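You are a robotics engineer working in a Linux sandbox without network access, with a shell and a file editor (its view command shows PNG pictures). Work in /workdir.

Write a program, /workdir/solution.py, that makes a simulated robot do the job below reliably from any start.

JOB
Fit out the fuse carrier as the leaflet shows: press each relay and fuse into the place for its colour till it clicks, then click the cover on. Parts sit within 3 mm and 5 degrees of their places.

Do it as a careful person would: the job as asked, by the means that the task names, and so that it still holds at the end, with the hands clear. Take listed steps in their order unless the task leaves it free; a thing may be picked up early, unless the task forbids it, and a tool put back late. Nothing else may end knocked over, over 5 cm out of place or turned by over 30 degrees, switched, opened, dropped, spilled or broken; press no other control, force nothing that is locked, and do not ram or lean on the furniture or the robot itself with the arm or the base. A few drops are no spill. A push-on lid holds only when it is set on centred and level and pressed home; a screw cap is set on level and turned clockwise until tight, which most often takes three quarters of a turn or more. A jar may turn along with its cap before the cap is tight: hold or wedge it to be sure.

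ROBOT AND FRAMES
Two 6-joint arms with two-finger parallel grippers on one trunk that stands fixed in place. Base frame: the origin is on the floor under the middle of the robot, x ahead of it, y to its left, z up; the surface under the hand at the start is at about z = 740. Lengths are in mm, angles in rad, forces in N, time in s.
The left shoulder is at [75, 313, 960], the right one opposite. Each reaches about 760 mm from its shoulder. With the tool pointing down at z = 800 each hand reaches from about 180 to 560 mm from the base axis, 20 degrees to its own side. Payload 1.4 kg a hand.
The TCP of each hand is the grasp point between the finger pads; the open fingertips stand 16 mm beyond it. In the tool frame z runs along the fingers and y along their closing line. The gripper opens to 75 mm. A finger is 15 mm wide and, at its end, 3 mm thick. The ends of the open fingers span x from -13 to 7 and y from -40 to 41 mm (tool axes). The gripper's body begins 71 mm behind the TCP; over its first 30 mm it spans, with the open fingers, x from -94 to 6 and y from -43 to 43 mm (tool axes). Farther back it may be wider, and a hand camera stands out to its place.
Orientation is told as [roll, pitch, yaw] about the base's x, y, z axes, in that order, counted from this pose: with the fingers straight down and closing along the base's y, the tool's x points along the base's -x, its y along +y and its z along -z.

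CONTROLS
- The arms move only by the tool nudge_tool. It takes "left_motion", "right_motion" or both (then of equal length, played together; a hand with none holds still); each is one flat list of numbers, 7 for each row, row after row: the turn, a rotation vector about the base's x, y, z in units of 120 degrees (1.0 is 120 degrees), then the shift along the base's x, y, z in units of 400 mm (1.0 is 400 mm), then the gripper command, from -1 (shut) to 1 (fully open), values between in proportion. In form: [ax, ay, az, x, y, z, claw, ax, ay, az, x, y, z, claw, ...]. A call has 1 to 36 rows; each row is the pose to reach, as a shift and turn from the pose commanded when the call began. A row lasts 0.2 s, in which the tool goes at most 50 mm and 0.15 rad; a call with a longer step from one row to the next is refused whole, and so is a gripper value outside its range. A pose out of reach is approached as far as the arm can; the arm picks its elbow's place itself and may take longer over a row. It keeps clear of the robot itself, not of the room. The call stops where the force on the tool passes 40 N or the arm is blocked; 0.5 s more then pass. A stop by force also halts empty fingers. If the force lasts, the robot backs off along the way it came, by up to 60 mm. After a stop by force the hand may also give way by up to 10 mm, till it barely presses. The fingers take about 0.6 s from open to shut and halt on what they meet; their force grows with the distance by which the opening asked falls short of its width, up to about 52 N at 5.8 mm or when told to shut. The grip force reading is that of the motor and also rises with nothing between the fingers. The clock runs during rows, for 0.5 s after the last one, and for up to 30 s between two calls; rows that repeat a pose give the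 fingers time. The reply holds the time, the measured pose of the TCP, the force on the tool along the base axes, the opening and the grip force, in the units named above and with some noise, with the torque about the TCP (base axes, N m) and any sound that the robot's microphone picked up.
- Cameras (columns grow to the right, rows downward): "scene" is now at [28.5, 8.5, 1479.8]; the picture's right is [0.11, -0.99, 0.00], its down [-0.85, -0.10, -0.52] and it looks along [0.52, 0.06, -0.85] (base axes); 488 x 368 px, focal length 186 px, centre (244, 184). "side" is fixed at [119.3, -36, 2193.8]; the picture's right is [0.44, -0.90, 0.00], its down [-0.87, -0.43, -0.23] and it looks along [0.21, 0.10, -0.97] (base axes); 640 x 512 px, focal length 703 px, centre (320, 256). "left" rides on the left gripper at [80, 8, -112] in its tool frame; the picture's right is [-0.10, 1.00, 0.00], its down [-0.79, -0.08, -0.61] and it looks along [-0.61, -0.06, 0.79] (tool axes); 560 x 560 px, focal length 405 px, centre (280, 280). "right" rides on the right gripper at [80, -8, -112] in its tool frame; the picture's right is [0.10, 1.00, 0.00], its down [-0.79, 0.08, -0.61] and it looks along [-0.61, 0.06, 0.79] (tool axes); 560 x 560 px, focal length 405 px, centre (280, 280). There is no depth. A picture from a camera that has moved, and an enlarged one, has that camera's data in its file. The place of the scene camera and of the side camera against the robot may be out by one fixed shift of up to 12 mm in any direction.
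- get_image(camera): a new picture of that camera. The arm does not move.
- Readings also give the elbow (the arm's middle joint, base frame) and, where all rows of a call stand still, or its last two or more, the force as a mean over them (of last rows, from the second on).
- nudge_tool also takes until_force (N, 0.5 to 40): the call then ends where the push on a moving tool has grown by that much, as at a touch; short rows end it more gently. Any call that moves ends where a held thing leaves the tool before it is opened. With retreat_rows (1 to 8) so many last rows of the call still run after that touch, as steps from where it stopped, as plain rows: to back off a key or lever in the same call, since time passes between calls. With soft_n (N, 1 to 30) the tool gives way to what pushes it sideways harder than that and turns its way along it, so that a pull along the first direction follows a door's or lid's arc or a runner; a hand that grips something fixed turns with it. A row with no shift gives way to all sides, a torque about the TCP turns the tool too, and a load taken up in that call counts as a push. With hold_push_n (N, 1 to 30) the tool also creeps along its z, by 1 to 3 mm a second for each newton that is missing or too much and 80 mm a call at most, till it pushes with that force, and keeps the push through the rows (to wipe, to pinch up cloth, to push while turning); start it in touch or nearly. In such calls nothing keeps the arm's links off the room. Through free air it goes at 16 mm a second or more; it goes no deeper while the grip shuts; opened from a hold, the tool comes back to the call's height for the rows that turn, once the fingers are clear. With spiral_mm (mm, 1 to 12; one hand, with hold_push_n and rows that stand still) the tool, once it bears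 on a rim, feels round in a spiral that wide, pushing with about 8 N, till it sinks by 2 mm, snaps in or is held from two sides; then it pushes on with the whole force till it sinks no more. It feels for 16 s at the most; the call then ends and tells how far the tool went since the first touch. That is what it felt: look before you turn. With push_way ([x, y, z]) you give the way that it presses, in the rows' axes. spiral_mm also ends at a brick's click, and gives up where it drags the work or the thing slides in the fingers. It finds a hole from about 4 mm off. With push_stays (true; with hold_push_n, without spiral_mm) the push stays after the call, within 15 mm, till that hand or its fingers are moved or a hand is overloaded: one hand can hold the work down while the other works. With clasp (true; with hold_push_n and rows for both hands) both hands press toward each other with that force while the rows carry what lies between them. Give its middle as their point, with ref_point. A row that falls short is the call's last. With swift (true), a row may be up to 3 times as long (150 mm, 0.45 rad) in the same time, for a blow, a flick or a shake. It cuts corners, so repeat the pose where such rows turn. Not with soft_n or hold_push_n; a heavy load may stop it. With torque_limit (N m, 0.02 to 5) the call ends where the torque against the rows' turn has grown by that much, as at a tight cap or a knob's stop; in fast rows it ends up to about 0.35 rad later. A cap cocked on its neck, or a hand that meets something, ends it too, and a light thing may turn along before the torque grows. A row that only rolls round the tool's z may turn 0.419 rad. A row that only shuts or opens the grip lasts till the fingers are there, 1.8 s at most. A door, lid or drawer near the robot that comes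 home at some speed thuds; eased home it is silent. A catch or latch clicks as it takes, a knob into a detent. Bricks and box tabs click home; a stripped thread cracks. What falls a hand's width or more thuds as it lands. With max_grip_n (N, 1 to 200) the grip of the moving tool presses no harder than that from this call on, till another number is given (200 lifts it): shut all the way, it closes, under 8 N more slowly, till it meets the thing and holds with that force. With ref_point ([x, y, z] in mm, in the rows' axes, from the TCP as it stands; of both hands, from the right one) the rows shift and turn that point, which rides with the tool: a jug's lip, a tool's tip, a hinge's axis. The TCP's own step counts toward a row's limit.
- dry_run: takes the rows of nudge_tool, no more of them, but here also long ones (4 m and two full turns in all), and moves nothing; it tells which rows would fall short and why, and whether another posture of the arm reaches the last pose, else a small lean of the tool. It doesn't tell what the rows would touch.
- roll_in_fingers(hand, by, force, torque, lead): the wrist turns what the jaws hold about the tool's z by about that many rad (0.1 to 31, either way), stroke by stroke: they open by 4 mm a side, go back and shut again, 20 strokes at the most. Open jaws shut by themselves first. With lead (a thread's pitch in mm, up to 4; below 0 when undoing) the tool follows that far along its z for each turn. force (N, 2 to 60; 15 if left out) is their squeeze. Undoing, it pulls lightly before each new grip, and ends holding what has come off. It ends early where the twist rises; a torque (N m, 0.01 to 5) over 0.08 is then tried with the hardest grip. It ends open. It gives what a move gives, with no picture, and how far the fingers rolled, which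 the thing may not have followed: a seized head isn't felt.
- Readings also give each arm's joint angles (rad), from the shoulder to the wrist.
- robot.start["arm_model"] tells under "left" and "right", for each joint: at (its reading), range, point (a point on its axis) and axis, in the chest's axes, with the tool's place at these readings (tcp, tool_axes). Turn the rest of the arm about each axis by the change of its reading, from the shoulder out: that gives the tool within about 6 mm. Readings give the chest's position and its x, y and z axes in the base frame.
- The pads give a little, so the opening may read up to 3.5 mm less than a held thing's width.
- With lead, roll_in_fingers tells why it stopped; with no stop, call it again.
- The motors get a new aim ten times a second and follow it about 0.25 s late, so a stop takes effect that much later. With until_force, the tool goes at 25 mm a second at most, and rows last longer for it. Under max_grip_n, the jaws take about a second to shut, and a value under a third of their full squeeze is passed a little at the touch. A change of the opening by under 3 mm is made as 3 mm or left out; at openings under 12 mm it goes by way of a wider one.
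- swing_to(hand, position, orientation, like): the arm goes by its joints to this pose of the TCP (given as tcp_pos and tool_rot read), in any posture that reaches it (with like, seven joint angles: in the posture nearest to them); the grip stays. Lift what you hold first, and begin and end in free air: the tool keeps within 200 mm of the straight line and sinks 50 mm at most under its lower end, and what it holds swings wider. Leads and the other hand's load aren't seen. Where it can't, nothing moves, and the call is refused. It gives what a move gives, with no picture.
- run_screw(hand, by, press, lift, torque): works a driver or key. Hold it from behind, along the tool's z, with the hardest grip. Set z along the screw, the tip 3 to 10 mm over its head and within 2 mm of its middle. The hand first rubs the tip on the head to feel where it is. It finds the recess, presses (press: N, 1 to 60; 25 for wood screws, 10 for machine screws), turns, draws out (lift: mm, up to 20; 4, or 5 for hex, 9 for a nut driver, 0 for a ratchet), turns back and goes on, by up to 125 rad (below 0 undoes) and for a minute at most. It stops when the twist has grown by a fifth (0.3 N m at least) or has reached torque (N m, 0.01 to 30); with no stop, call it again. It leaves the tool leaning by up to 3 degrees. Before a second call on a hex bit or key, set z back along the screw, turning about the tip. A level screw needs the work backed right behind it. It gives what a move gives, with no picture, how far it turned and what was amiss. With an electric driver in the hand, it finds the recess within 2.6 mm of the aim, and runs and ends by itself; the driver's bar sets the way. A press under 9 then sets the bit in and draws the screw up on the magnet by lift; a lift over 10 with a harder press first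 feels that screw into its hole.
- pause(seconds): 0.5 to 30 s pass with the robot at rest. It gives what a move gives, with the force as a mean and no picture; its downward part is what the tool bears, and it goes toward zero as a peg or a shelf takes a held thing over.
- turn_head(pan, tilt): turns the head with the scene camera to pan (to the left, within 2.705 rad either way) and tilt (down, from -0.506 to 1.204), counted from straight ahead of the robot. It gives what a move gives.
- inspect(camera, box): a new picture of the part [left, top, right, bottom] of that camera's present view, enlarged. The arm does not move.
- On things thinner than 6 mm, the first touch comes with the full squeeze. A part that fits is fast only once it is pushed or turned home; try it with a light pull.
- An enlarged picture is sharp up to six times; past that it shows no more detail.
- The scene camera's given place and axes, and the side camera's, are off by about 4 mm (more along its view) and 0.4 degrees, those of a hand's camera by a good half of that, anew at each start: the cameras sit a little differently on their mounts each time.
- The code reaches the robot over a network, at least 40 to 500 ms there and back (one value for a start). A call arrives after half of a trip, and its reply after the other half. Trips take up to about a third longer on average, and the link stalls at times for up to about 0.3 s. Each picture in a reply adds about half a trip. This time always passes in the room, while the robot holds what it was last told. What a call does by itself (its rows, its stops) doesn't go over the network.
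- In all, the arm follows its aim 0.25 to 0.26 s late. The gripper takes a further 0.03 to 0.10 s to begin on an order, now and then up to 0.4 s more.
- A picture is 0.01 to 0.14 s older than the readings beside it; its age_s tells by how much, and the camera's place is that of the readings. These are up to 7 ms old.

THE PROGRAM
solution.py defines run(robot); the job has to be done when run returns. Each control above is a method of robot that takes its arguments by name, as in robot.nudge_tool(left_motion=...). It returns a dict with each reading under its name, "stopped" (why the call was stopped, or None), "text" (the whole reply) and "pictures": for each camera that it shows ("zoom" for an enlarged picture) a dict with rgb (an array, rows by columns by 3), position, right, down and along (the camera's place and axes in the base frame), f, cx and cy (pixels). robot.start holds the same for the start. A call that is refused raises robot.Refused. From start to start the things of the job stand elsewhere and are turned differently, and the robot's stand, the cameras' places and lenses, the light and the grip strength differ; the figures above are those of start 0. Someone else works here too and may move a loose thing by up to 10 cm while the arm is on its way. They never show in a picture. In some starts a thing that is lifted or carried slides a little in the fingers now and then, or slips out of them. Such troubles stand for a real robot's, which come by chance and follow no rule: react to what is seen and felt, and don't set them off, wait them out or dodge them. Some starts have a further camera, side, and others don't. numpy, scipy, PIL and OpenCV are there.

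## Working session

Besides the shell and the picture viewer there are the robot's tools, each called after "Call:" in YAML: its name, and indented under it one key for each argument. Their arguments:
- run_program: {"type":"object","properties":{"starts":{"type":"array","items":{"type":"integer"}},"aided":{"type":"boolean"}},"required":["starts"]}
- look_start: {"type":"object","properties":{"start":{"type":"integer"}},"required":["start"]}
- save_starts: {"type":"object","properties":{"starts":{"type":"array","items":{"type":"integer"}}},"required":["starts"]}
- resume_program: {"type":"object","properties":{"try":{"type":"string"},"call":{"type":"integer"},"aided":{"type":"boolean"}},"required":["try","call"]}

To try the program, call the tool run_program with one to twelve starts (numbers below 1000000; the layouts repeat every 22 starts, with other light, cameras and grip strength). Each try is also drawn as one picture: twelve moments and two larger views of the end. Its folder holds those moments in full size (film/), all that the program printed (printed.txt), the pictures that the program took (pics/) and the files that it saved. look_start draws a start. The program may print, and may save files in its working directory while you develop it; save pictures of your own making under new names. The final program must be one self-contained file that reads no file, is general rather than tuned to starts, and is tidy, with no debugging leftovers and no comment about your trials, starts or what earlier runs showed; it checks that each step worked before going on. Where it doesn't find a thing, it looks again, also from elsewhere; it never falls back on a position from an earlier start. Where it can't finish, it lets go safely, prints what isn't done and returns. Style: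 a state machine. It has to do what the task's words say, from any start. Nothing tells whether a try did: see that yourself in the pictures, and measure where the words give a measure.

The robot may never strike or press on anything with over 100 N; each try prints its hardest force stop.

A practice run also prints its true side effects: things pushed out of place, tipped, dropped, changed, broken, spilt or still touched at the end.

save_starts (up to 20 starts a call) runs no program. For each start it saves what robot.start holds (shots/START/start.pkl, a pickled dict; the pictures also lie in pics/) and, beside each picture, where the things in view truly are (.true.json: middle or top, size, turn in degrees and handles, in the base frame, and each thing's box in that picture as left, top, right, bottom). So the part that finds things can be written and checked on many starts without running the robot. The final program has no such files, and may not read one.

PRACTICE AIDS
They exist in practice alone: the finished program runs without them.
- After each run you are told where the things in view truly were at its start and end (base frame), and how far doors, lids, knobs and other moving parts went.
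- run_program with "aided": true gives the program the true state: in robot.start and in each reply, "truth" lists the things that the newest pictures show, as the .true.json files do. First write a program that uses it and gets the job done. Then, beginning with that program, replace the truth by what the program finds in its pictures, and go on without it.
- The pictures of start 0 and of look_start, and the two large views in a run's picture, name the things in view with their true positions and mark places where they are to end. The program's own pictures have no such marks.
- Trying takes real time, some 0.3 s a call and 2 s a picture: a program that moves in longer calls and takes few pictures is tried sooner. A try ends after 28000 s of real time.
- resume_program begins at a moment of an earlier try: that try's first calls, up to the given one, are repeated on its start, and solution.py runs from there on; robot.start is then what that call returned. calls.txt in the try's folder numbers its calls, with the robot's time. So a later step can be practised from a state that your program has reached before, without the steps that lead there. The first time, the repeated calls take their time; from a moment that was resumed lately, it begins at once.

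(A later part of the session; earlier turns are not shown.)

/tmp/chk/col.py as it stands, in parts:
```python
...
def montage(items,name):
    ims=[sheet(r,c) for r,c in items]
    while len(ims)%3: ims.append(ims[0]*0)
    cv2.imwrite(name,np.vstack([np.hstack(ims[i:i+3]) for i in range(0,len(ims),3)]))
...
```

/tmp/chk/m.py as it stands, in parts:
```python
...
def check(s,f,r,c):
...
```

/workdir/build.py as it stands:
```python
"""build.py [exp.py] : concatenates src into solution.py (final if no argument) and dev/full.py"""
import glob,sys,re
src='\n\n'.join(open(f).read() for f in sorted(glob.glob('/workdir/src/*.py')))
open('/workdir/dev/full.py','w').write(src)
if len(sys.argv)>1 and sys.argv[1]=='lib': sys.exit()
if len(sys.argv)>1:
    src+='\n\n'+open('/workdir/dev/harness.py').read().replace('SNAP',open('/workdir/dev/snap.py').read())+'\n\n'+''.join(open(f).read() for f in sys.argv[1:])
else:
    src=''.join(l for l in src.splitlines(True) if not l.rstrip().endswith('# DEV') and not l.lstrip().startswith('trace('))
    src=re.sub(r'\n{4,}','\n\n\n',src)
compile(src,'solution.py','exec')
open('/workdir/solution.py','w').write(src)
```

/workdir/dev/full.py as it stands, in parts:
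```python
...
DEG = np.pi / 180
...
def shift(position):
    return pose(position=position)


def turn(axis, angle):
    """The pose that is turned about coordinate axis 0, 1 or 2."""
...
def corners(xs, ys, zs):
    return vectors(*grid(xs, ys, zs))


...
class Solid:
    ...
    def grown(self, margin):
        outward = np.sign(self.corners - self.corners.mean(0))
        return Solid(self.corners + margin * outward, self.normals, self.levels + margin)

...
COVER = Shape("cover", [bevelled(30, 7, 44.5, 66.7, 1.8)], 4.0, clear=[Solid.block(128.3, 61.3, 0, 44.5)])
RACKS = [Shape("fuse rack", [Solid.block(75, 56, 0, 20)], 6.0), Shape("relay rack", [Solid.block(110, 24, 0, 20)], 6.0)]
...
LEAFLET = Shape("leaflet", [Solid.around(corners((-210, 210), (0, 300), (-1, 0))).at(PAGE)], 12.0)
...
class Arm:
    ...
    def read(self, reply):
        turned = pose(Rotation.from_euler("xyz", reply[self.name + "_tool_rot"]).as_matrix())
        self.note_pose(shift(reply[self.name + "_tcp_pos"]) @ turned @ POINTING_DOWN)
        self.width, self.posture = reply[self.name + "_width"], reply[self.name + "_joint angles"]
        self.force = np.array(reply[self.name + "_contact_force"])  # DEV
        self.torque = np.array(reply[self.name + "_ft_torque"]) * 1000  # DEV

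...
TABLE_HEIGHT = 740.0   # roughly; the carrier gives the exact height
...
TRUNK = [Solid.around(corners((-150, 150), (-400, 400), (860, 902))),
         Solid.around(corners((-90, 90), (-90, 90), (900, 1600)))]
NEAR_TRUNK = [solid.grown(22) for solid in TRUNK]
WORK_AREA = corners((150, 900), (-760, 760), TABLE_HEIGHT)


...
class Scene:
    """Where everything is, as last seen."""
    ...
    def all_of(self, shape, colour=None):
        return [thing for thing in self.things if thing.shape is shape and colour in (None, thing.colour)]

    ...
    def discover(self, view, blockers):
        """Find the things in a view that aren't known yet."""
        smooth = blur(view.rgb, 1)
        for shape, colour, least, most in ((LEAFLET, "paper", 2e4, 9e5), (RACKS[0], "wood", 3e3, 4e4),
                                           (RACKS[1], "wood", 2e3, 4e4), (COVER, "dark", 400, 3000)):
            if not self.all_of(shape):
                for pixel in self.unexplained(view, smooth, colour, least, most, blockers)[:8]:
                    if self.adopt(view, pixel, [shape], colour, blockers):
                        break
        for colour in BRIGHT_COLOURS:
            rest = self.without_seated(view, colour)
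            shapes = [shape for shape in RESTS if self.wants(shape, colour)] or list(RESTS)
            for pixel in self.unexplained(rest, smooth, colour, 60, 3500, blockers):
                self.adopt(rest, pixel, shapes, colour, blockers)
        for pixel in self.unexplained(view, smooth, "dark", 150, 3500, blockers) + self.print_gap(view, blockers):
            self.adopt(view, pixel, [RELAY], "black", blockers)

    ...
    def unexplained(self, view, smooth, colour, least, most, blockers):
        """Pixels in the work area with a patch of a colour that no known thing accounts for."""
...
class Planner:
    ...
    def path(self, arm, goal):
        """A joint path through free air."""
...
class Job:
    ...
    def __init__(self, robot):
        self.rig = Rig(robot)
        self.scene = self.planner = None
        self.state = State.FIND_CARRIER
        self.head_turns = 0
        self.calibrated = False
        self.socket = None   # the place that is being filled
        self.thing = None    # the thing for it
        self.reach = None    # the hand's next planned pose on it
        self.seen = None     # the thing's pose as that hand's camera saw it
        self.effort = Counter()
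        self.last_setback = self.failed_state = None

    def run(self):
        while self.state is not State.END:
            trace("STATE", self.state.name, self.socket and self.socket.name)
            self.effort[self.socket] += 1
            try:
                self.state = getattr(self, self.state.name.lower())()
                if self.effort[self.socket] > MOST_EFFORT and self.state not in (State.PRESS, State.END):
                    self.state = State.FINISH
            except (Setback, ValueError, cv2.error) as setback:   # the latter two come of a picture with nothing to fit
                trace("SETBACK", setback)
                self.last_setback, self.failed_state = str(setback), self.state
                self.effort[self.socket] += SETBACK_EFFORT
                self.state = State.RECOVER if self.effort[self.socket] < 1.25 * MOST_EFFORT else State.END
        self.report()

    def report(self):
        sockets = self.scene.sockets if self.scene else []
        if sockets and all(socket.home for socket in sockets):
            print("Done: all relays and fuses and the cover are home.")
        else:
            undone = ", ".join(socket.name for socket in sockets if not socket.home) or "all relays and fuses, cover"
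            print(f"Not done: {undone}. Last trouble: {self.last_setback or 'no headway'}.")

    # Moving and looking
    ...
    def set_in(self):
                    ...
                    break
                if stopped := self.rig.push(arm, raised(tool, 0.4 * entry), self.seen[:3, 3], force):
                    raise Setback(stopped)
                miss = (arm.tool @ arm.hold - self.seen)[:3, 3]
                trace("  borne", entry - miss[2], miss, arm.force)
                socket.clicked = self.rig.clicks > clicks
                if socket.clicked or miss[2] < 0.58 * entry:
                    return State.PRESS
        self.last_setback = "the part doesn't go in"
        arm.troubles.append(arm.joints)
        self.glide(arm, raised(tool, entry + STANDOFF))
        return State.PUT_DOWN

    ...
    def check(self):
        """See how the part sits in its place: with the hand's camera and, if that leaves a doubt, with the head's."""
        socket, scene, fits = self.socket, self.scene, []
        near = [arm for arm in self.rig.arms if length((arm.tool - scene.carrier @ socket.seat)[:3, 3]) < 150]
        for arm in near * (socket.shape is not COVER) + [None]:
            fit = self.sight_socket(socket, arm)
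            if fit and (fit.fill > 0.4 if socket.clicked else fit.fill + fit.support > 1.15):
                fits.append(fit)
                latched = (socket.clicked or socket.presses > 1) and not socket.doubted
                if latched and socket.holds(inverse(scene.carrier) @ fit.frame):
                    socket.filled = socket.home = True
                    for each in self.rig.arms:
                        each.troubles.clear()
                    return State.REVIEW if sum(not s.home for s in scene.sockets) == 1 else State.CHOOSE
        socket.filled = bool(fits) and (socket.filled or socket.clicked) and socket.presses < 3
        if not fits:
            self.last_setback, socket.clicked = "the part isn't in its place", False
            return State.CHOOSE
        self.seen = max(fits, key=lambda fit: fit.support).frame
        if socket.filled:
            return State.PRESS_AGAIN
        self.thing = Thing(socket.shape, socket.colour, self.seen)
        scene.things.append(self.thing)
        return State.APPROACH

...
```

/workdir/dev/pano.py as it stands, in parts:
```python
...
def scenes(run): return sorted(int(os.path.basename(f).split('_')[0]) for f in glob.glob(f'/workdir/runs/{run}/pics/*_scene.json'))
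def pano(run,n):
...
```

```bash
cd /workdir && python - <<'E'
import re
p='src/j_scene.py'; s=open(p).read()
old='''        for shape, colour, least, most in ((LEAFLET, "paper", 2e4, 9e5), (RACKS[0], "wood", 3e3, 4e4),
                                           (RACKS[1], "wood", 2e3, 4e4), (COVER, "dark", 400, 3000)):
            if not self.all_of(shape):
                for pixel in self.unexplained(view, smooth, colour, least, most, blockers)[:8]:
'''
new='''        for shape, colour, gain, least, most in TELLTALES:
            if not self.all_of(shape):
                for pixel in self.unexplained(view, gain * smooth, colour, least, most, blockers)[:8]:
'''
assert old in s; s=s.replace(old,new)
old='''WORK_AREA = corners((150, 900), (-760, 760), TABLE_HEIGHT)
'''
new=old+'''# The patch by which each large thing is found: its colour, the picture's gain, and its least and most area in mm2.
# With more gain, the cover's handle stands apart from its tinted walls.
TELLTALES = [(LEAFLET, "paper", 1, 2e4, 9e5), (RACKS[0], "wood", 1, 3e3, 4e4), (RACKS[1], "wood", 1, 2e3, 4e4),
             (COVER, "dark", 1, 400, 3000), (COVER, "dark", 1.3, 400, 3000)]
'''
assert old in s; s=s.replace(old,new); open(p,'w').write(s)

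p='src/l_job.py'; s=open(p).read()
def rep(a,b):
    global s
    assert s.count(a)==1,a; s=s.replace(a,b)
rep('''        self.last_setback = self.failed_state = None
''','''        self.setbacks = []
        self.failed_state = None
''')
rep('''                self.last_setback, self.failed_state = str(setback), self.state
''','''                self.note(setback)
                self.failed_state = self.state
''')
rep('''    def report(self):
''','''    def note(self, setback):
        self.setbacks.append(f"{self.socket.name}: {setback}" if self.socket else str(setback))

    def report(self):
''')
rep('''            print(f"Not done: {undone}. Last trouble: {self.last_setback or 'no headway'}.")
''','''            print(f"Not done: {undone}.")
        if self.setbacks:
            print(f"Setbacks on the way: {'; '.join(dict.fromkeys(self.setbacks))}.")
''')
rep('''        self.last_setback = "the part doesn't go in"
''','''        self.note("the part doesn't go in")
''')
rep('''            self.last_setback, socket.clicked = "the part isn't in its place", False
''','''            self.note("the part isn't in its place")
            socket.clicked = False
''')
open(p,'w').write(s)
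E
grep -n last_setback src/*.py dev/*.py; python build.py lib; cd dev; python - <<'E'
from pano import *
import full
np.set_printoptions(precision=2,suppress=True)
full.trace=lambda *a: None if a[0]=='view' or 'cover' not in a[1] else print('   ',*a)
import sys; sys.path.insert(0,'/tmp/chk')
E_={122:(500,-90,85),123:(479,133,-76),124:(501,-138,79),125:(483,178,99),126:(544,26,89),127:(473,-108,-102),128:(505,-12,91),129:(481,140,-83),130:(527,60,100),131:(537,-27,-98),132:(471,141,105)}
for s,c in E_.items():
    run=f'047_start{s}'; v=pano(run,scenes(run)[3]); print(s)
    sc=Scene(shift((*c[:2],780))@turn(2,(c[2]%180-180)*DEG)); sc.overview=v
    sc.discover(v,[TRUNK[0].grown(16)])
E
```

```text
dev/e31.py:165:""","""        self.last_setback = "the part doesn't go in"
dev/e37.py:34:rep('''                self.last_setback = str(setback)
dev/e37.py:35:''','''                self.last_setback, self.failed_state = str(setback), self.state
dev/e37.py:37:rep('''        self.last_setback = None
dev/e37.py:38:''','''        self.last_setback = self.failed_state = None
dev/e37.py:62:            self.last_setback, socket.clicked = "the part isn't in its place", False
dev/full.py:2023:        self.last_setback = self.failed_state = None
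dev/full.py:2035:                self.last_setback, self.failed_state = str(setback), self.state
dev/full.py:2046:            print(f"Not done: {undone}. Last trouble: {self.last_setback or 'no headway'}.")
dev/full.py:2543:        self.last_setback = "the part doesn't go in"
dev/full.py:2578:            self.last_setback, socket.clicked = "the part isn't in its place", False
dev/snap.py:23:    job.__dict__.setdefault('effort', G['Counter']()); job.__dict__.setdefault('last_setback', None)
122
      found cover dark [ 653.03 -462.62  795.6 ] 301.5810104848993 0.7293488743187527 0.6712159693068933 1.0000000000000002
123
      found cover dark [ 719.22 -115.42  795.6 ] 293.8225478475107 0.7938491179346653 0.8859162796338711 1.0000000000000002
124
      no cover dark [521.79 -34.22 795.6 ] 21.172555254208028 0.37158390496861093 0.45 0.783562131243639
      no cover dark [ 604.11 -391.19  795.6 ] 41.560542079178816 0.15464786897902505 0.013611175248210573 0.9819665028245769
      found cover dark [ 498.19 -443.12  795.6 ] 298.4114944325906 0.7692814541235452 0.6385464871374548 1.0
125
      found cover dark [ 682.17 -156.69  795.6 ] 292.41402984923764 0.754889879829601 0.9336981398116236 1.0
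126
      no cover dark [ 532.87 -336.99  795.6 ] -35.563963726236835 0.22295052419560665 0.39637907407438344 0.9539624548822634
      no cover dark [ 376.33 -309.49  795.6 ] -63.0976731305414 0.14939206516144363 0.4879530936767421 1.0
      found cover dark [ 764.35 -363.03  795.6 ] 287.5743997341858 0.7995682963943199 0.7271117166599939 1.0
127
      found cover dark [ 495.33 -498.72  795.6 ] 309.3191050829893 0.7157137842895681 0.8599207620882057 1.0
128
      found cover dark [ 696.76 -366.7   795.6 ] 287.2119687777374 0.6888544709387039 0.9116868777787968 1.0
129
      no cover dark [ 163.83 -102.79  795.6 ] -6.882423487158686 0.1489770155469624 0.45 0.27642665356636775
      no cover dark [300.02 188.24 795.6 ] -30.89014636847999 0.19709889704307643 0.5064546263970047 0.9334721743672021
      found cover dark [ 684.67 -241.27  792.11] 269.7880869106016 0.7380235028135793 0.7951212969967996 0.9999999999999999
130
      found cover dark [ 722.35 -272.78  796.91] 289.0284670626275 0.8023122623785756 0.6590441842086244 1.0
131
      no cover dark [ 141.14 -258.28  795.6 ] -2.3658222738027757 0.19473982297758635 0.45 0.22701955605942908
      no cover dark [ 379.25 -196.47  795.6 ] -33.69655927121127 0.1905223916218693 0.5149606767212503 1.0
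      found cover dark [ 727.28 -404.44  795.6 ] 330.1900595811879 0.840667878126883 0.9713464688925382 1.0
132
      no cover dark [370.24 -63.92 795.6 ] -47.051789128439346 0.18908060302169166 0.47646415909886936 1.0000000000000002
      no cover dark [ 438.27 -329.53  795.6 ] -58.41699815100102 0.1139039775069693 0.570402736314551 1.0
      found cover dark [ 741.49 -188.6   795.6 ] 260.4043223064292 0.6942892311712481 0.7831639485312256 1.0
```

```bash
cd /workdir && sed -i "s/job.__dict__.setdefault('last_setback', None)/job.__dict__.setdefault('setbacks', [])/" dev/snap.py && python build.py && python dev/lint.py; grep -c "trace\|DEV\|truth\|pickle\|open(" solution.py; cp solution.py /tmp/final_048.py; md5sum solution.py
```

```text
unused: []
attrs never read: set()
2621 lines; [(120, 0), (125, 0), (130, 0), (135, 0), (140, 0)]
[]
0
4a25dfd5d43ab21dfdec31f59f2245c4  solution.py
```

Call:
run_program:
  starts: [133,134,135,136,137,138,139,140,141,142,143]

```text
start 133: the program ran to its end; ended at 1425 s after 1023 calls; force stops 0; side effects: none; picture: runs/048_start133/film.png
truly, at the start (base frame, mm): blade fuse middle [392.0, 106.0, 744.0], turned 13.0 degrees; blade fuse middle [228.0, 147.0, 744.0], turned 1.0 degrees; blade fuse middle [622.0, 140.0, 744.0], turned 83.0 degrees; blade fuse middle [493.0, 127.0, 749.0], turned 94.0 degrees; blade fuse middle [604.0, 347.0, 744.0], turned 148.0 degrees; blade fuse middle [582.0, 221.0, 744.0], turned 167.0 degrees; blade fuse middle [378.0, 378.0, 744.0], turned 175.0 degrees; blade fuse middle [382.0, 29.0, 744.0], turned 162.0 degrees; relay middle [636.0, -53.0, 752.0], turned 152.0 degrees; relay middle [321.0, -326.0, 752.0], turned 86.0 degrees; relay middle [288.0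, -185.0, 752.0], turned -61.0 degrees; relay middle [418.0, -341.0, 752.0], turned 54.0 degrees; fuse cover middle [652.0, -286.0, 773.0], turned -1.0 degrees; fuse rack middle [472.0, 235.0, 750.0], turned -86.0 degrees; relay rack middle [477.0, -336.0, 750.0], turned -86.0 degrees
truly, at the end (base frame, mm): blade fuse middle [483.0, 63.0, 785.0], turned -86.0 degrees; blade fuse middle [485.0, 35.0, 785.0], turned 94.0 degrees; blade fuse middle [487.0, 7.0, 785.0], turned -86.0 degrees; blade fuse middle [495.0, -105.0, 785.0], turned 94.0 degrees; blade fuse middle [491.0, -49.0, 785.0], turned 94.0 degrees; blade fuse middle [493.0, -77.0, 785.0], turned 94.0 degrees; blade fuse middle [489.0, -21.0, 785.0], turned 94.0 degrees; blade fuse middle [497.0, -133.0, 785.0], turned -86.0 degrees; relay middle [545.0, -59.0, 789.0], turned -86.0 degrees; relay middle [541.0, -3.0, 789.0], turned 94.0 degrees; relay middle [537.0, 53.0, 789.0], turned 94.0 degrees; relay middle [548.0, -115.0, 789.0], turned 93.0 degrees; fuse cover middle [516.0, -33.0, 806.0], turned 94.0 degrees
Done: all relays and fuses and the cover are home.
Setbacks on the way: K4: stopped in row 14 (right hand): the held thing left the tool; the commanded pose is now the measured one.

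start 134: the program ran to its end; ended at 1494 s after 1076 calls; force stops 0; side effects: none; picture: runs/048_start134/film.png
truly, at the start (base frame, mm): blade fuse middle [557.0, 598.0, 744.0], turned -22.0 degrees; blade fuse middle [229.0, 336.0, 744.0], turned -147.0 degrees; blade fuse middle [569.0, 384.0, 744.0], turned -17.0 degrees; blade fuse middle [341.0, 358.0, 744.0], turned 71.0 degrees; blade fuse middle [589.0, 296.0, 744.0], turned 93.0 degrees; blade fuse middle [569.0, 491.0, 744.0], turned -158.0 degrees; blade fuse middle [415.0, 335.0, 750.0], turned 85.0 degrees; blade fuse middle [290.0, 169.0, 744.0], turned 12.0 degrees; relay middle [255.0, -121.0, 752.0], turned 146.0 degrees; relay middle [557.0, -70.0, 752.0], turned -85.0 degrees; relay middle [346.0, 112.0, 752.0], turned -92.0 degrees; relay middle [598.0, 161.0, 752.0], turned 155.0 degrees; fuse cover middle [702.0, -185.0, 773.0], turned -179.0 degrees; relay rack middle [444.0, -111.0, 750.0], turned -85.0 degrees; fuse rack middle [424.0, 459.0, 750.0], turned -85.0 degrees
truly, at the end (base frame, mm): blade fuse middle [452.0, 149.0, 785.0], turned -85.0 degrees; blade fuse middle [458.0, 93.0, 785.0], turned -85.0 degrees; blade fuse middle [444.0, 232.0, 785.0], turned -85.0 degrees; blade fuse middle [448.0, 204.0, 785.0], turned -85.0 degrees; blade fuse middle [450.0, 177.0, 785.0], turned -85.0 degrees; blade fuse middle [440.0, 288.0, 785.0], turned -85.0 degrees; blade fuse middle [456.0, 121.0, 785.0], turned -85.0 degrees; blade fuse middle [442.0, 260.0, 785.0], turned -85.0 degrees; relay middle [493.0, 279.0, 789.0], turned 95.0 degrees; relay middle [499.0, 223.0, 789.0], turned -85.0 degrees; relay middle [504.0, 168.0, 789.0], turned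 -84.0 degrees; relay middle [510.0, 112.0, 789.0], turned 96.0 degrees; fuse cover middle [475.0, 193.0, 806.0], turned -85.0 degrees; fuse rack middle [424.0, 459.0, 750.0], turned -85.0 degrees
Done: all relays and fuses and the cover are home.
Setbacks on the way: K1: stopped in row 4 (left hand): the held thing left the tool; the commanded pose is now the measured one; K1: the part isn't in its place.

start 135: the program ran to its end; ended at 1450 s after 958 calls; force stops 0; side effects: none; picture: runs/048_start135/film.png
truly, at the start (base frame, mm): blade fuse middle [366.0, 216.0, 747.0], turned -167.0 degrees; blade fuse middle [261.0, 152.0, 744.0], turned -121.0 degrees; blade fuse middle [550.0, 167.0, 748.0], turned 13.0 degrees; blade fuse middle [289.0, 394.0, 744.0], turned -10.0 degrees; blade fuse middle [348.0, 155.0, 744.0], turned 86.0 degrees; blade fuse middle [295.0, 253.0, 744.0], turned 172.0 degrees; blade fuse middle [559.0, 278.0, 744.0], turned 20.0 degrees; blade fuse middle [498.0, 494.0, 744.0], turned -55.0 degrees; relay middle [320.0, -3.0, 752.0], turned -71.0 degrees; relay middle [392.0, -215.0, 752.0], turned 170.0 degrees; relay middle [751.0, -75.0, 752.0], turned 108.0 degrees; relay middle [319.0, 84.0, 752.0], turned 72.0 degrees; fuse cover middle [692.0, -224.0, 773.0], turned 173.0 degrees; fuse rack middle [390.0, 385.0, 750.0], turned -77.0 degrees; relay rack middle [480.0, -179.0, 750.0], turned -77.0 degrees
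truly, at the end (base frame, mm): blade fuse middle [457.0, 80.0, 785.0], turned 103.0 degrees; blade fuse middle [469.0, 26.0, 785.0], turned 103.0 degrees; blade fuse middle [438.0, 162.0, 785.0], turned 103.0 degrees; blade fuse middle [463.0, 53.0, 785.0], turned -77.0 degrees; blade fuse middle [451.0, 108.0, 785.0], turned 103.0 degrees; blade fuse middle [426.0, 217.0, 785.0], turned 103.0 degrees; blade fuse middle [445.0, 135.0, 785.0], turned -77.0 degrees; blade fuse middle [433.0, 190.0, 785.0], turned 103.0 degrees; relay middle [481.0, 215.0, 789.0], turned 103.0 degrees; relay middle [493.0, 160.0, 789.0], turned 103.0 degrees; relay middle [505.0, 106.0, 789.0], turned -78.0 degrees; relay middle [518.0, 51.0, 789.0], turned 103.0 degrees; fuse cover middle [473.0, 127.0, 806.0], turned -77.0 degrees; fuse rack middle [390.0, 385.0, 750.0], turned -77.0 degrees
Done: all relays and fuses and the cover are home.
Setbacks on the way: F3: the thing isn't where it was.

start 136: the program ran to its end; ended at 1392 s after 1009 calls; force stops 0; side effects: none; picture: runs/048_start136/film.png
truly, at the start (base frame, mm): blade fuse middle [599.0, 259.0, 744.0], turned 83.0 degrees; blade fuse middle [324.0, 180.0, 744.0], turned 88.0 degrees; blade fuse middle [582.0, 92.0, 744.0], turned -162.0 degrees; blade fuse middle [366.0, 127.0, 744.0], turned -102.0 degrees; blade fuse middle [344.0, 22.0, 744.0], turned -103.0 degrees; blade fuse middle [611.0, 5.0, 744.0], turned -68.0 degrees; blade fuse middle [383.0, 207.0, 744.0], turned 105.0 degrees; blade fuse middle [442.0, 180.0, 749.0], turned 92.0 degrees; relay middle [393.0, -70.0, 752.0], turned 9.0 degrees; relay middle [382.0, -284.0, 752.0], turned -143.0 degrees; relay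 middle [322.0, -408.0, 752.0], turned -95.0 degrees; relay middle [256.0, -164.0, 752.0], turned 16.0 degrees; fuse cover middle [634.0, -397.0, 773.0], turned -115.0 degrees; relay rack middle [445.0, -284.0, 750.0], turned -88.0 degrees; fuse rack middle [460.0, 287.0, 750.0], turned -88.0 degrees
truly, at the end (base frame, mm): blade fuse middle [470.0, -25.0, 785.0], turned 92.0 degrees; blade fuse middle [466.0, 87.0, 785.0], turned 92.0 degrees; blade fuse middle [467.0, 59.0, 785.0], turned -88.0 degrees; blade fuse middle [468.0, 31.0, 785.0], turned -88.0 degrees; blade fuse middle [469.0, 3.0, 785.0], turned -88.0 degrees; blade fuse middle [464.0, 115.0, 785.0], turned -88.0 degrees; blade fuse middle [471.0, -53.0, 785.0], turned 92.0 degrees; blade fuse middle [472.0, -81.0, 785.0], turned 92.0 degrees; relay middle [522.0, -9.0, 789.0], turned -88.0 degrees; relay middle [520.0, 47.0, 789.0], turned 92.0 degrees; relay middle [518.0, 103.0, 789.0], turned 92.0 degrees; relay middle [524.0, -65.0, 789.0], turned 91.0 degrees; fuse cover middle [494.0, 18.0, 806.0], turned -88.0 degrees; relay rack middle [445.0, -284.0, 750.0], turned -88.0 degrees
Done: all relays and fuses and the cover are home.

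start 137: the program ran to its end; ended at 1787 s after 1170 calls; force stops 0; side effects: none; picture: runs/048_start137/film.png
truly, at the start (base frame, mm): blade fuse middle [507.0, 133.0, 744.0], turned -13.0 degrees; blade fuse middle [571.0, 396.0, 744.0], turned 55.0 degrees; blade fuse middle [374.0, 69.0, 744.0], turned 119.0 degrees; blade fuse middle [706.0, 290.0, 744.0], turned 153.0 degrees; blade fuse middle [632.0, 198.0, 744.0], turned -133.0 degrees; blade fuse middle [638.0, -63.0, 744.0], turned 174.0 degrees; blade fuse middle [398.0, -58.0, 744.0], turned 49.0 degrees; blade fuse middle [588.0, -31.0, 744.0], turned -73.0 degrees; relay middle [287.0, -47.0, 752.0], turned 131.0 degrees; relay middle [313.0, -373.0, 752.0], turned -1.0 degrees; relay middle [618.0, -121.0, 752.0], turned 39.0 degrees; relay middle [321.0, -294.0, 752.0], turned 136.0 degrees; fuse cover middle [580.0, -384.0, 773.0], turned 78.0 degrees; relay rack middle [401.0, -334.0, 750.0], turned -96.0 degrees; fuse rack middle [500.0, 228.0, 750.0], turned -96.0 degrees
truly, at the end (base frame, mm): blade fuse middle [464.0, -82.0, 785.0], turned -96.0 degrees; blade fuse middle [476.0, 29.0, 785.0], turned -96.0 degrees; blade fuse middle [474.0, 1.0, 785.0], turned -96.0 degrees; blade fuse middle [461.0, -110.0, 785.0], turned -96.0 degrees; blade fuse middle [467.0, -54.0, 785.0], turned -96.0 degrees; blade fuse middle [479.0, 57.0, 785.0], turned -96.0 degrees; blade fuse middle [470.0, -26.0, 785.0], turned 84.0 degrees; blade fuse middle [458.0, -138.0, 785.0], turned 84.0 degrees; relay middle [531.0, 37.0, 789.0], turned 84.0 degrees; relay middle [524.0, -18.0, 789.0], turned 84.0 degrees; relay middle [518.0, -74.0, 789.0], turned 83.0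 degrees; relay middle [512.0, -130.0, 789.0], turned 85.0 degrees; fuse cover middle [494.0, -43.0, 806.0], turned 83.0 degrees; relay rack middle [401.0, -334.0, 750.0], turned -96.0 degrees
Done: all relays and fuses and the cover are home.
Setbacks on the way: K2: the thing isn't where it was; K3: stopped in row 9 (right hand): the held thing left the tool; the commanded pose is now the measured one; F7: the thing isn't where it was; F7: no clear path.

start 138: the program ran to its end; ended at 1678 s after 1227 calls; force stops 0; side effects: none; picture: runs/048_start138/film.png
truly, at the start (base frame, mm): blade fuse middle [434.0, 239.0, 744.0], turned -59.0 degrees; blade fuse middle [706.0, -13.0, 744.0], turned 169.0 degrees; blade fuse middle [489.0, 59.0, 744.0], turned 163.0 degrees; blade fuse middle [404.0, 72.0, 744.0], turned 62.0 degrees; blade fuse middle [654.0, -158.0, 744.0], turned -88.0 degrees; blade fuse middle [523.0, 107.0, 746.0], turned 123.0 degrees; blade fuse middle [367.0, -16.0, 744.0], turned -44.0 degrees; blade fuse middle [721.0, 88.0, 744.0], turned 82.0 degrees; relay middle [328.0, -381.0, 752.0], turned 93.0 degrees; relay middle [376.0, -116.0, 752.0], turned -33.0 degrees; relay middle [337.0, -166.0, 752.0], turned 87.0 degrees; relay middle [612.0, -221.0, 754.0], turned 78.0 degrees; fuse cover middle [602.0, -482.0, 773.0], turned -119.0 degrees; relay rack middle [438.0, -360.0, 750.0], turned -101.0 degrees
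truly, at the end (base frame, mm): blade fuse middle [549.0, 23.0, 785.0], turned 79.0 degrees; blade fuse middle [511.0, -169.0, 785.0], turned 79.0 degrees; blade fuse middle [538.0, -32.0, 785.0], turned 79.0 degrees; blade fuse middle [533.0, -59.0, 785.0], turned 79.0 degrees; blade fuse middle [527.0, -87.0, 785.0], turned -101.0 degrees; blade fuse middle [522.0, -114.0, 785.0], turned 79.0 degrees; blade fuse middle [516.0, -142.0, 785.0], turned 79.0 degrees; blade fuse middle [544.0, -4.0, 785.0], turned 79.0 degrees; relay middle [598.0, -1.0, 789.0], turned 79.0 degrees; relay middle [587.0, -56.0, 789.0], turned 78.0 degrees; relay middle [576.0, -111.0, 789.0], turned 78.0 degrees; relay middle [564.0, -166.0, 790.0], turned 79.0 degrees; fuse cover middle [555.0, -78.0, 806.0], turned -101.0 degrees; relay rack middle [438.0, -360.0, 750.0], turned -101.0 degrees
Done: all relays and fuses and the cover are home.
Setbacks on the way: K4: the thing isn't where it was.

start 139: the program ran to its end; ended at 1706 s after 1020 calls; force stops 0; side effects: none; picture: runs/048_start139/film.png
truly, at the start (base frame, mm): blade fuse middle [452.0, 407.0, 744.0], turned -173.0 degrees; blade fuse middle [677.0, -6.0, 744.0], turned 114.0 degrees; blade fuse middle [337.0, -24.0, 744.0], turned -176.0 degrees; blade fuse middle [505.0, 281.0, 744.0], turned -60.0 degrees; blade fuse middle [574.0, 191.0, 744.0], turned 88.0 degrees; blade fuse middle [306.0, 152.0, 744.0], turned 144.0 degrees; blade fuse middle [290.0, 276.0, 744.0], turned -164.0 degrees; blade fuse middle [584.0, 254.0, 744.0], turned 17.0 degrees; relay middle [393.0, -22.0, 752.0], turned 21.0 degrees; relay middle [393.0, -204.0, 752.0], turned -106.0 degrees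; relay middle [644.0, -182.0, 752.0], turned 31.0 degrees; relay middle [393.0, 95.0, 752.0], turned 101.0 degrees; fuse cover middle [744.0, -341.0, 773.0], turned -53.0 degrees; fuse rack middle [441.0, 238.0, 750.0], turned -75.0 degrees; relay rack middle [546.0, -309.0, 750.0], turned -75.0 degrees
truly, at the end (base frame, mm): blade fuse middle [513.0, -51.0, 785.0], turned 105.0 degrees; blade fuse middle [528.0, -105.0, 785.0], turned 105.0 degrees; blade fuse middle [492.0, 30.0, 785.0], turned 105.0 degrees; blade fuse middle [499.0, 3.0, 785.0], turned -75.0 degrees; blade fuse middle [506.0, -24.0, 785.0], turned 105.0 degrees; blade fuse middle [478.0, 84.0, 785.0], turned 105.0 degrees; blade fuse middle [520.0, -78.0, 785.0], turned 105.0 degrees; blade fuse middle [485.0, 57.0, 785.0], turned -75.0 degrees; relay middle [532.0, 84.0, 789.0], turned 104.0 degrees; relay middle [547.0, 30.0, 789.0], turned 105.0 degrees; relay middle [561.0, -24.0, 789.0], turned 105.0 degrees; relay middle [575.0, -78.0, 789.0], turned 105.0 degrees; fuse cover middle [528.0, -4.0, 806.0], turned 104.0 degrees
Done: all relays and fuses and the cover are home.
Setbacks on the way: K2: the thing isn't where it was; cover: no clear path.

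start 140: the program ran to its end; ended at 1935 s after 1144 calls; force stops 0; side effects: none; picture: runs/048_start140/film.png
truly, at the start (base frame, mm): blade fuse middle [540.0, 125.0, 744.0], turned 178.0 degrees; blade fuse middle [706.0, 217.0, 744.0], turned -25.0 degrees; blade fuse middle [700.0, 147.0, 744.0], turned -33.0 degrees; blade fuse middle [425.0, 263.0, 744.0], turned 113.0 degrees; blade fuse middle [389.0, -24.0, 744.0], turned -162.0 degrees; blade fuse middle [523.0, 377.0, 744.0], turned 121.0 degrees; blade fuse middle [638.0, -15.0, 747.0], turned -8.0 degrees; blade fuse middle [432.0, 53.0, 744.0], turned -114.0 degrees; relay middle [401.0, -171.0, 752.0], turned -160.0 degrees; relay middle [360.0, -422.0, 752.0], turned -127.0 degrees; relay middle [480.0, -212.0, 755.0], turned -135.0 degrees; relay middle [529.0, -498.0, 752.0], turned 177.0 degrees; fuse cover middle [649.0, -355.0, 773.0], turned -7.0 degrees; relay rack middle [442.0, -337.0, 750.0], turned -98.0 degrees; fuse rack middle [559.0, 222.0, 750.0], turned -98.0 degrees
truly, at the end (base frame, mm): blade fuse middle [513.0, -87.0, 785.0], turned 82.0 degrees; blade fuse middle [505.0, -142.0, 785.0], turned 82.0 degrees; blade fuse middle [525.0, -4.0, 785.0], turned -98.0 degrees; blade fuse middle [521.0, -31.0, 785.0], turned 82.0 degrees; blade fuse middle [518.0, -59.0, 785.0], turned 82.0 degrees; blade fuse middle [533.0, 52.0, 785.0], turned 82.0 degrees; blade fuse middle [509.0, -115.0, 785.0], turned 82.0 degrees; blade fuse middle [529.0, 24.0, 785.0], turned 82.0 degrees; relay middle [584.0, 30.0, 789.0], turned 82.0 degrees; relay middle [576.0, -25.0, 789.0], turned 81.0 degrees; relay middle [568.0, -81.0, 789.0], turned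 81.0 degrees; relay middle [560.0, -136.0, 789.0], turned 82.0 degrees; fuse cover middle [545.0, -49.0, 806.0], turned 82.0 degrees; relay rack middle [442.0, -337.0, 750.0], turned -98.0 degrees
Done: all relays and fuses and the cover are home.
Setbacks on the way: K4: stopped in row 18 (right hand): the held thing left the tool; the commanded pose is now the measured one.

start 141: the program ran to its end; ended at 1742 s after 1081 calls; force stops 1, the hardest at 40 N; side effects: none; picture: runs/048_start141/film.png
truly, at the start (base frame, mm): blade fuse middle [567.0, 358.0, 744.0], turned 116.0 degrees; blade fuse middle [633.0, 272.0, 744.0], turned 71.0 degrees; blade fuse middle [366.0, 115.0, 744.0], turned -52.0 degrees; blade fuse middle [594.0, 210.0, 744.0], turned 108.0 degrees; blade fuse middle [652.0, 129.0, 744.0], turned -119.0 degrees; blade fuse middle [293.0, 202.0, 744.0], turned 124.0 degrees; blade fuse middle [358.0, 198.0, 744.0], turned -75.0 degrees; blade fuse middle [644.0, 0.0, 744.0], turned -55.0 degrees; relay middle [261.0, -246.0, 752.0], turned -163.0 degrees; relay middle [336.0, -75.0, 752.0], turned 156.0 degrees; relay middle [277.0, -360.0, 752.0], turned -123.0 degrees; relay middle [327.0, -8.0, 752.0], turned 92.0 degrees; fuse cover middle [623.0, -414.0, 773.0], turned 159.0 degrees; relay rack middle [408.0, -344.0, 750.0], turned -96.0 degrees; fuse rack middle [505.0, 219.0, 750.0], turned -96.0 degrees
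truly, at the end (base frame, mm): blade fuse middle [485.0, 48.0, 785.0], turned -96.0 degrees; blade fuse middle [482.0, 20.0, 785.0], turned -96.0 degrees; blade fuse middle [479.0, -8.0, 785.0], turned -96.0 degrees; blade fuse middle [467.0, -119.0, 785.0], turned 84.0 degrees; blade fuse middle [473.0, -63.0, 785.0], turned -96.0 degrees; blade fuse middle [470.0, -91.0, 785.0], turned 84.0 degrees; blade fuse middle [476.0, -36.0, 785.0], turned 84.0 degrees; blade fuse middle [463.0, -147.0, 785.0], turned 84.0 degrees; relay middle [524.0, -83.0, 789.0], turned -96.0 degrees; relay middle [530.0, -28.0, 789.0], turned 84.0 degrees; relay middle [536.0, 28.0, 789.0], turned 84.0 degrees; relay middle [518.0, -139.0, 789.0], turned 83.0 degrees; fuse cover middle [500.0, -52.0, 806.0], turned -96.0 degrees; relay rack middle [408.0, -344.0, 750.0], turned -96.0 degrees
Done: all relays and fuses and the cover are home.
Setbacks on the way: K4: the thing isn't where it was.

start 142: the program ran to its end; ended at 1327 s after 862 calls; force stops 0; side effects: none; picture: runs/048_start142/film.png
truly, at the start (base frame, mm): blade fuse middle [389.0, 332.0, 744.0], turned -157.0 degrees; blade fuse middle [382.0, 94.0, 744.0], turned -68.0 degrees; blade fuse middle [556.0, 465.0, 744.0], turned -96.0 degrees; blade fuse middle [305.0, 311.0, 744.0], turned -91.0 degrees; blade fuse middle [438.0, -9.0, 744.0], turned 107.0 degrees; blade fuse middle [453.0, 114.0, 744.0], turned 139.0 degrees; blade fuse middle [466.0, 204.0, 744.0], turned -170.0 degrees; blade fuse middle [570.0, 224.0, 750.0], turned 88.0 degrees; relay middle [484.0, 58.0, 754.0], turned -94.0 degrees; relay middle [358.0, -90.0, 752.0], turned -169.0 degrees; relay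 middle [366.0, -223.0, 752.0], turned 149.0 degrees; relay middle [475.0, -406.0, 752.0], turned 148.0 degrees; fuse cover middle [764.0, -322.0, 773.0], turned 20.0 degrees; relay rack middle [501.0, -232.0, 750.0], turned -91.0 degrees; fuse rack middle [551.0, 337.0, 750.0], turned -91.0 degrees
truly, at the end (base frame, mm): blade fuse middle [546.0, 165.0, 785.0], turned -91.0 degrees; blade fuse middle [545.0, 137.0, 785.0], turned -91.0 degrees; blade fuse middle [544.0, 109.0, 785.0], turned 89.0 degrees; blade fuse middle [543.0, 81.0, 785.0], turned 89.0 degrees; blade fuse middle [543.0, 53.0, 785.0], turned -91.0 degrees; blade fuse middle [542.0, 25.0, 785.0], turned 89.0 degrees; blade fuse middle [541.0, -3.0, 785.0], turned -92.0 degrees; blade fuse middle [541.0, -31.0, 785.0], turned 89.0 degrees; relay middle [598.0, 149.0, 789.0], turned -91.0 degrees; relay middle [597.0, 94.0, 789.0], turned 88.0 degrees; relay middle [595.0, 38.0, 789.0], turned 88.0 degrees; relay middle [594.0, -18.0, 789.0], turned 88.0 degrees; fuse cover middle [569.0, 66.0, 806.0], turned 89.0 degrees
Done: all relays and fuses and the cover are home.

start 143: the program ran to its end; ended at 1413 s after 1019 calls; force stops 0; side effects: none; picture: runs/048_start143/film.png
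truly, at the start (base frame, mm): blade fuse middle [264.0, 271.0, 744.0], turned 112.0 degrees; blade fuse middle [337.0, 360.0, 744.0], turned 62.0 degrees; blade fuse middle [342.0, 292.0, 744.0], turned -23.0 degrees; blade fuse middle [509.0, 437.0, 744.0], turned -144.0 degrees; blade fuse middle [586.0, 164.0, 744.0], turned 148.0 degrees; blade fuse middle [342.0, 161.0, 744.0], turned -143.0 degrees; blade fuse middle [590.0, 103.0, 744.0], turned -40.0 degrees; blade fuse middle [627.0, 31.0, 744.0], turned 110.0 degrees; relay middle [407.0, -281.0, 752.0], turned -173.0 degrees; relay middle [336.0, -164.0, 752.0], turned -101.0 degrees; relay middle [501.0, -160.0, 754.0], turned -11.0 degrees; relay middle [576.0, -152.0, 755.0], turned 72.0 degrees; fuse cover middle [697.0, -327.0, 773.0], turned 47.0 degrees; fuse rack middle [456.0, 278.0, 750.0], turned -84.0 degrees; relay rack middle [484.0, -293.0, 750.0], turned -84.0 degrees
truly, at the end (base frame, mm): blade fuse middle [489.0, -33.0, 785.0], turned 96.0 degrees; blade fuse middle [477.0, 79.0, 785.0], turned -84.0 degrees; blade fuse middle [480.0, 51.0, 785.0], turned 96.0 degrees; blade fuse middle [483.0, 23.0, 785.0], turned 96.0 degrees; blade fuse middle [486.0, -5.0, 785.0], turned -84.0 degrees; blade fuse middle [474.0, 107.0, 785.0], turned 96.0 degrees; blade fuse middle [493.0, -60.0, 785.0], turned 96.0 degrees; blade fuse middle [495.0, -88.0, 785.0], turned 96.0 degrees; relay middle [528.0, 99.0, 789.0], turned 97.0 degrees; relay middle [534.0, 43.0, 789.0], turned 96.0 degrees; relay middle [540.0, -13.0, 789.0], turned 96.0 degrees; relay middle [547.0, -69.0, 789.0], turned -84.0 degrees; fuse cover middle [510.0, 12.0, 806.0], turned 96.0 degrees
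Done: all relays and fuses and the cover are home.
```

```bash
cd /workdir && md5sum solution.py /tmp/final_048.py; cd /tmp/chk && cat > m48.py <<'E'
from m import check
from col import montage
D={
133:([(483,63,-86),(485,35,94),(487,7,-86),(495,-105,94),(491,-49,94),(493,-77,94),(489,-21,94),(497,-133,-86)],[(545,-59,-86),(541,-3,94),(537,53,94),(548,-115,93)],(516,-33,94)),
134:([(452,149,-85),(458,93,-85),(444,232,-85),(448,204,-85),(450,177,-85),(440,288,-85),(456,121,-85),(442,260,-85)],[(493,279,95),(499,223,-85),(504,168,-84),(510,112,96)],(475,193,-85)),
135:([(457,80,103),(469,26,103),(438,162,103),(463,53,-77),(451,108,103),(426,217,103),(445,135,-77),(433,190,103)],[(481,215,103),(493,160,103),(505,106,-78),(518,51,103)],(473,127,-77)),
136:([(470,-25,92),(466,87,92),(467,59,-88),(468,31,-88),(469,3,-88),(464,115,-88),(471,-53,92),(472,-81,92)],[(522,-9,-88),(520,47,92),(518,103,92),(524,-65,91)],(494,18,-88)),
137:([(464,-82,-96),(476,29,-96),(474,1,-96),(461,-110,-96),(467,-54,-96),(479,57,-96),(470,-26,84),(458,-138,84)],[(531,37,84),(524,-18,84),(518,-74,83),(512,-130,85)],(494,-43,83)),
138:([(549,23,79),(511,-169,79),(538,-32,79),(533,-59,79),(527,-87,-101),(522,-114,79),(516,-142,79),(544,-4,79)],[(598,-1,79),(587,-56,78),(576,-111,78),(564,-166,79)],(555,-78,-101)),
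139:([(513,-51,105),(528,-105,105),(492,30,105),(499,3,-75),(506,-24,105),(478,84,105),(520,-78,105),(485,57,-75)],[(532,84,104),(547,30,105),(561,-24,105),(575,-78,105)],(528,-4,104)),
140:([(513,-87,82),(505,-142,82),(525,-4,-98),(521,-31,82),(518,-59,82),(533,52,82),(509,-115,82),(529,24,82)],[(584,30,82),(576,-25,81),(568,-81,81),(560,-136,82)],(545,-49,82)),
141:([(485,48,-96),(482,20,-96),(479,-8,-96),(467,-119,84),(473,-63,-96),(470,-91,84),(476,-36,84),(463,-147,84)],[(524,-83,-96),(530,-28,84),(536,28,84),(518,-139,83)],(500,-52,-96)),
142:([(546,165,-91),(545,137,-91),(544,109,89),(543,81,89),(543,53,-91),(542,25,89),(541,-3,-92),(541,-31,89)],[(598,149,-91),(597,94,88),(595,38,88),(594,-18,88)],(569,66,89)),
143:([(489,-33,96),(477,79,-84),(480,51,96),(483,23,96),(486,-5,-84),(474,107,96),(493,-60,96),(495,-88,96)],[(528,99,97),(534,43,96),(540,-13,96),(547,-69,-84)],(510,12,96)),
}
for s,v in D.items(): check(s,*v)
montage([(f'048_start{s}',v[2]) for s,v in D.items()],'/workdir/v/colours_048.png')
E
python m48.py; rm -rf /workdir/__pycache__; cd /workdir; ls runs/048_start138/pics | grep png | sort -n | sed 's/_zoom.png//; s/.png//; s/_//' | tr '\n' ' ' | fold -w 250
```

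```text
4a25dfd5d43ab21dfdec31f59f2245c4  solution.py
4a25dfd5d43ab21dfdec31f59f2245c4  /tmp/final_048.py
133 worst offset 0.7 mm, worst turn 1.0 deg, distinct places 13
134 worst offset 0.8 mm, worst turn 0.5 deg, distinct places 13
135 worst offset 0.8 mm, worst turn 0.7 deg, distinct places 13
136 worst offset 0.7 mm, worst turn 1.2 deg, distinct places 13
137 worst offset 0.9 mm, worst turn 1.3 deg, distinct places 13
138 worst offset 1.1 mm, worst turn 0.6 deg, distinct places 13
139 worst offset 0.6 mm, worst turn 0.7 deg, distinct places 13
140 worst offset 0.8 mm, worst turn 0.8 deg, distinct places 13
141 worst offset 0.8 mm, worst turn 0.7 deg, distinct places 13
142 worst offset 0.7 mm, worst turn 0.5 deg, distinct places 13
143 worst offset 0.9 mm, worst turn 0.7 deg, distinct places 13
000left 000right 000scene 000side 008scene 009scene 010 011 012 013scene 014 015 016 017 018 019 020 021 022 023 024 025 026 027 028 034left 038left 042left 046left 049left 053left 057left 061left 064left 068left 072left 076left 083right 087right 090
right 094right 097right 101right 105right 108right 112right 115right 119right 122right 126 127 128scene 129 130 131 132 133 134 135 136 137 138 139 140 141 142 143 147 159scene 160 161 162 163 164 165 166 167 168 169 170 171 172 173 174 177 183 195 2
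01 205 206left 216left 217 221scene 222 223 224 225 226 227 228 229 230 231 232 233 234 235 236 239 246 258 263 269 270 273 283 287 288right 297right 298 301scene 302 303 304 305 306 307 308 309 310 311 312 313 314 315 316 319 324 334 339 343 344righ
t 354right 355 358scene 359 360 361 362 363 364 365 366 367 368 369 370 371 372 373 376 377left 382scene 383 384 385 386 387 388 389 390 391 392 393 394 395 396 397 400 401left 404scene 405 406 407 408 409 410 411 412 413 414 415 416 417 418 419 422r
ight 425right 428 438 450 455 460 461 465 475 479 480right 489right 490 493scene 494 495 496 497 498 499 500 501 502 503 504 505 506 507 508 511 516 521 522 527 536 540 541right 551right 552 555scene 556 557 558 559 560 561 562 563 564 565 566 567 56
8 569 570 573 585scene 586 587 588 589 590 591 592 593 594 595 596 597 598 599 600 603 612scene 613 614 615 616 617 618 619 620 621 622 623 624 625 626 627 630 633 641scene 642 643 644 645 646 647 648 649 650 651 652 653 654 655 656 659 668 673 674 6
77 687 691 692right 701right 702 705scene 706 707 708 709 710 711 712 713 714 715 716 717 718 719 720 723 726 736 741 742 744 754 758 759left 768left 769 772scene 773 774 775 776 777 778 779 780 781 782 783 784 785 786 787 790 795 800 801 805 813 817
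 818right 828right 829 832scene 833 834 835 836 837 838 839 840 841 842 843 844 845 846 847 850 861scene 862 863 864 865 866 867 868 869 870 871 872 873 874 875 876 879 888 893 894 898 905 909 910left 918left 919 922scene 923 924 925 926 927 928 929 
930 931 932 933 934 935 936 937 940 948scene 949 950 951 952 953 954 955 956 957 958 959 960 961 962 963 966 972 983 989 995 996 1000 1009 1013 1014left 1021left 1022 1025scene 1026 1027 1028 1029 1030 1031 1032 1033 1034 1035 1036 1037 1038 1039 104
0 1043 1048 1053 1054 1056 1064 1068 1069right 1077right 1078 1081scene 1082 1083 1084 1085 1086 1087 1088 1089 1090 1091 1092 1093 1094 1095 1096 1099 1111scene 1112 1113 1114 1115 1116 1117 1118 1119 1120 1121 1122 1123 1124 1125 1126 1129 1141scen
e 1142 1143 1144 1145 1146 1147 1148 1149 1150 1151 1152 1153 1154 1155 1156 1159 1167 1178 1184 1189 1190 1194 1204 1208 1209right 1218right 1219 1222 1223 1224 1225 1226 1227 1228 1229 1230 1231 1232 1233 1234scene 1235 1236 1237 1238 1239 1240 124
1 1242 1243 1244 1245 1246 1247 1248 1249 1252 1263 1274 
```

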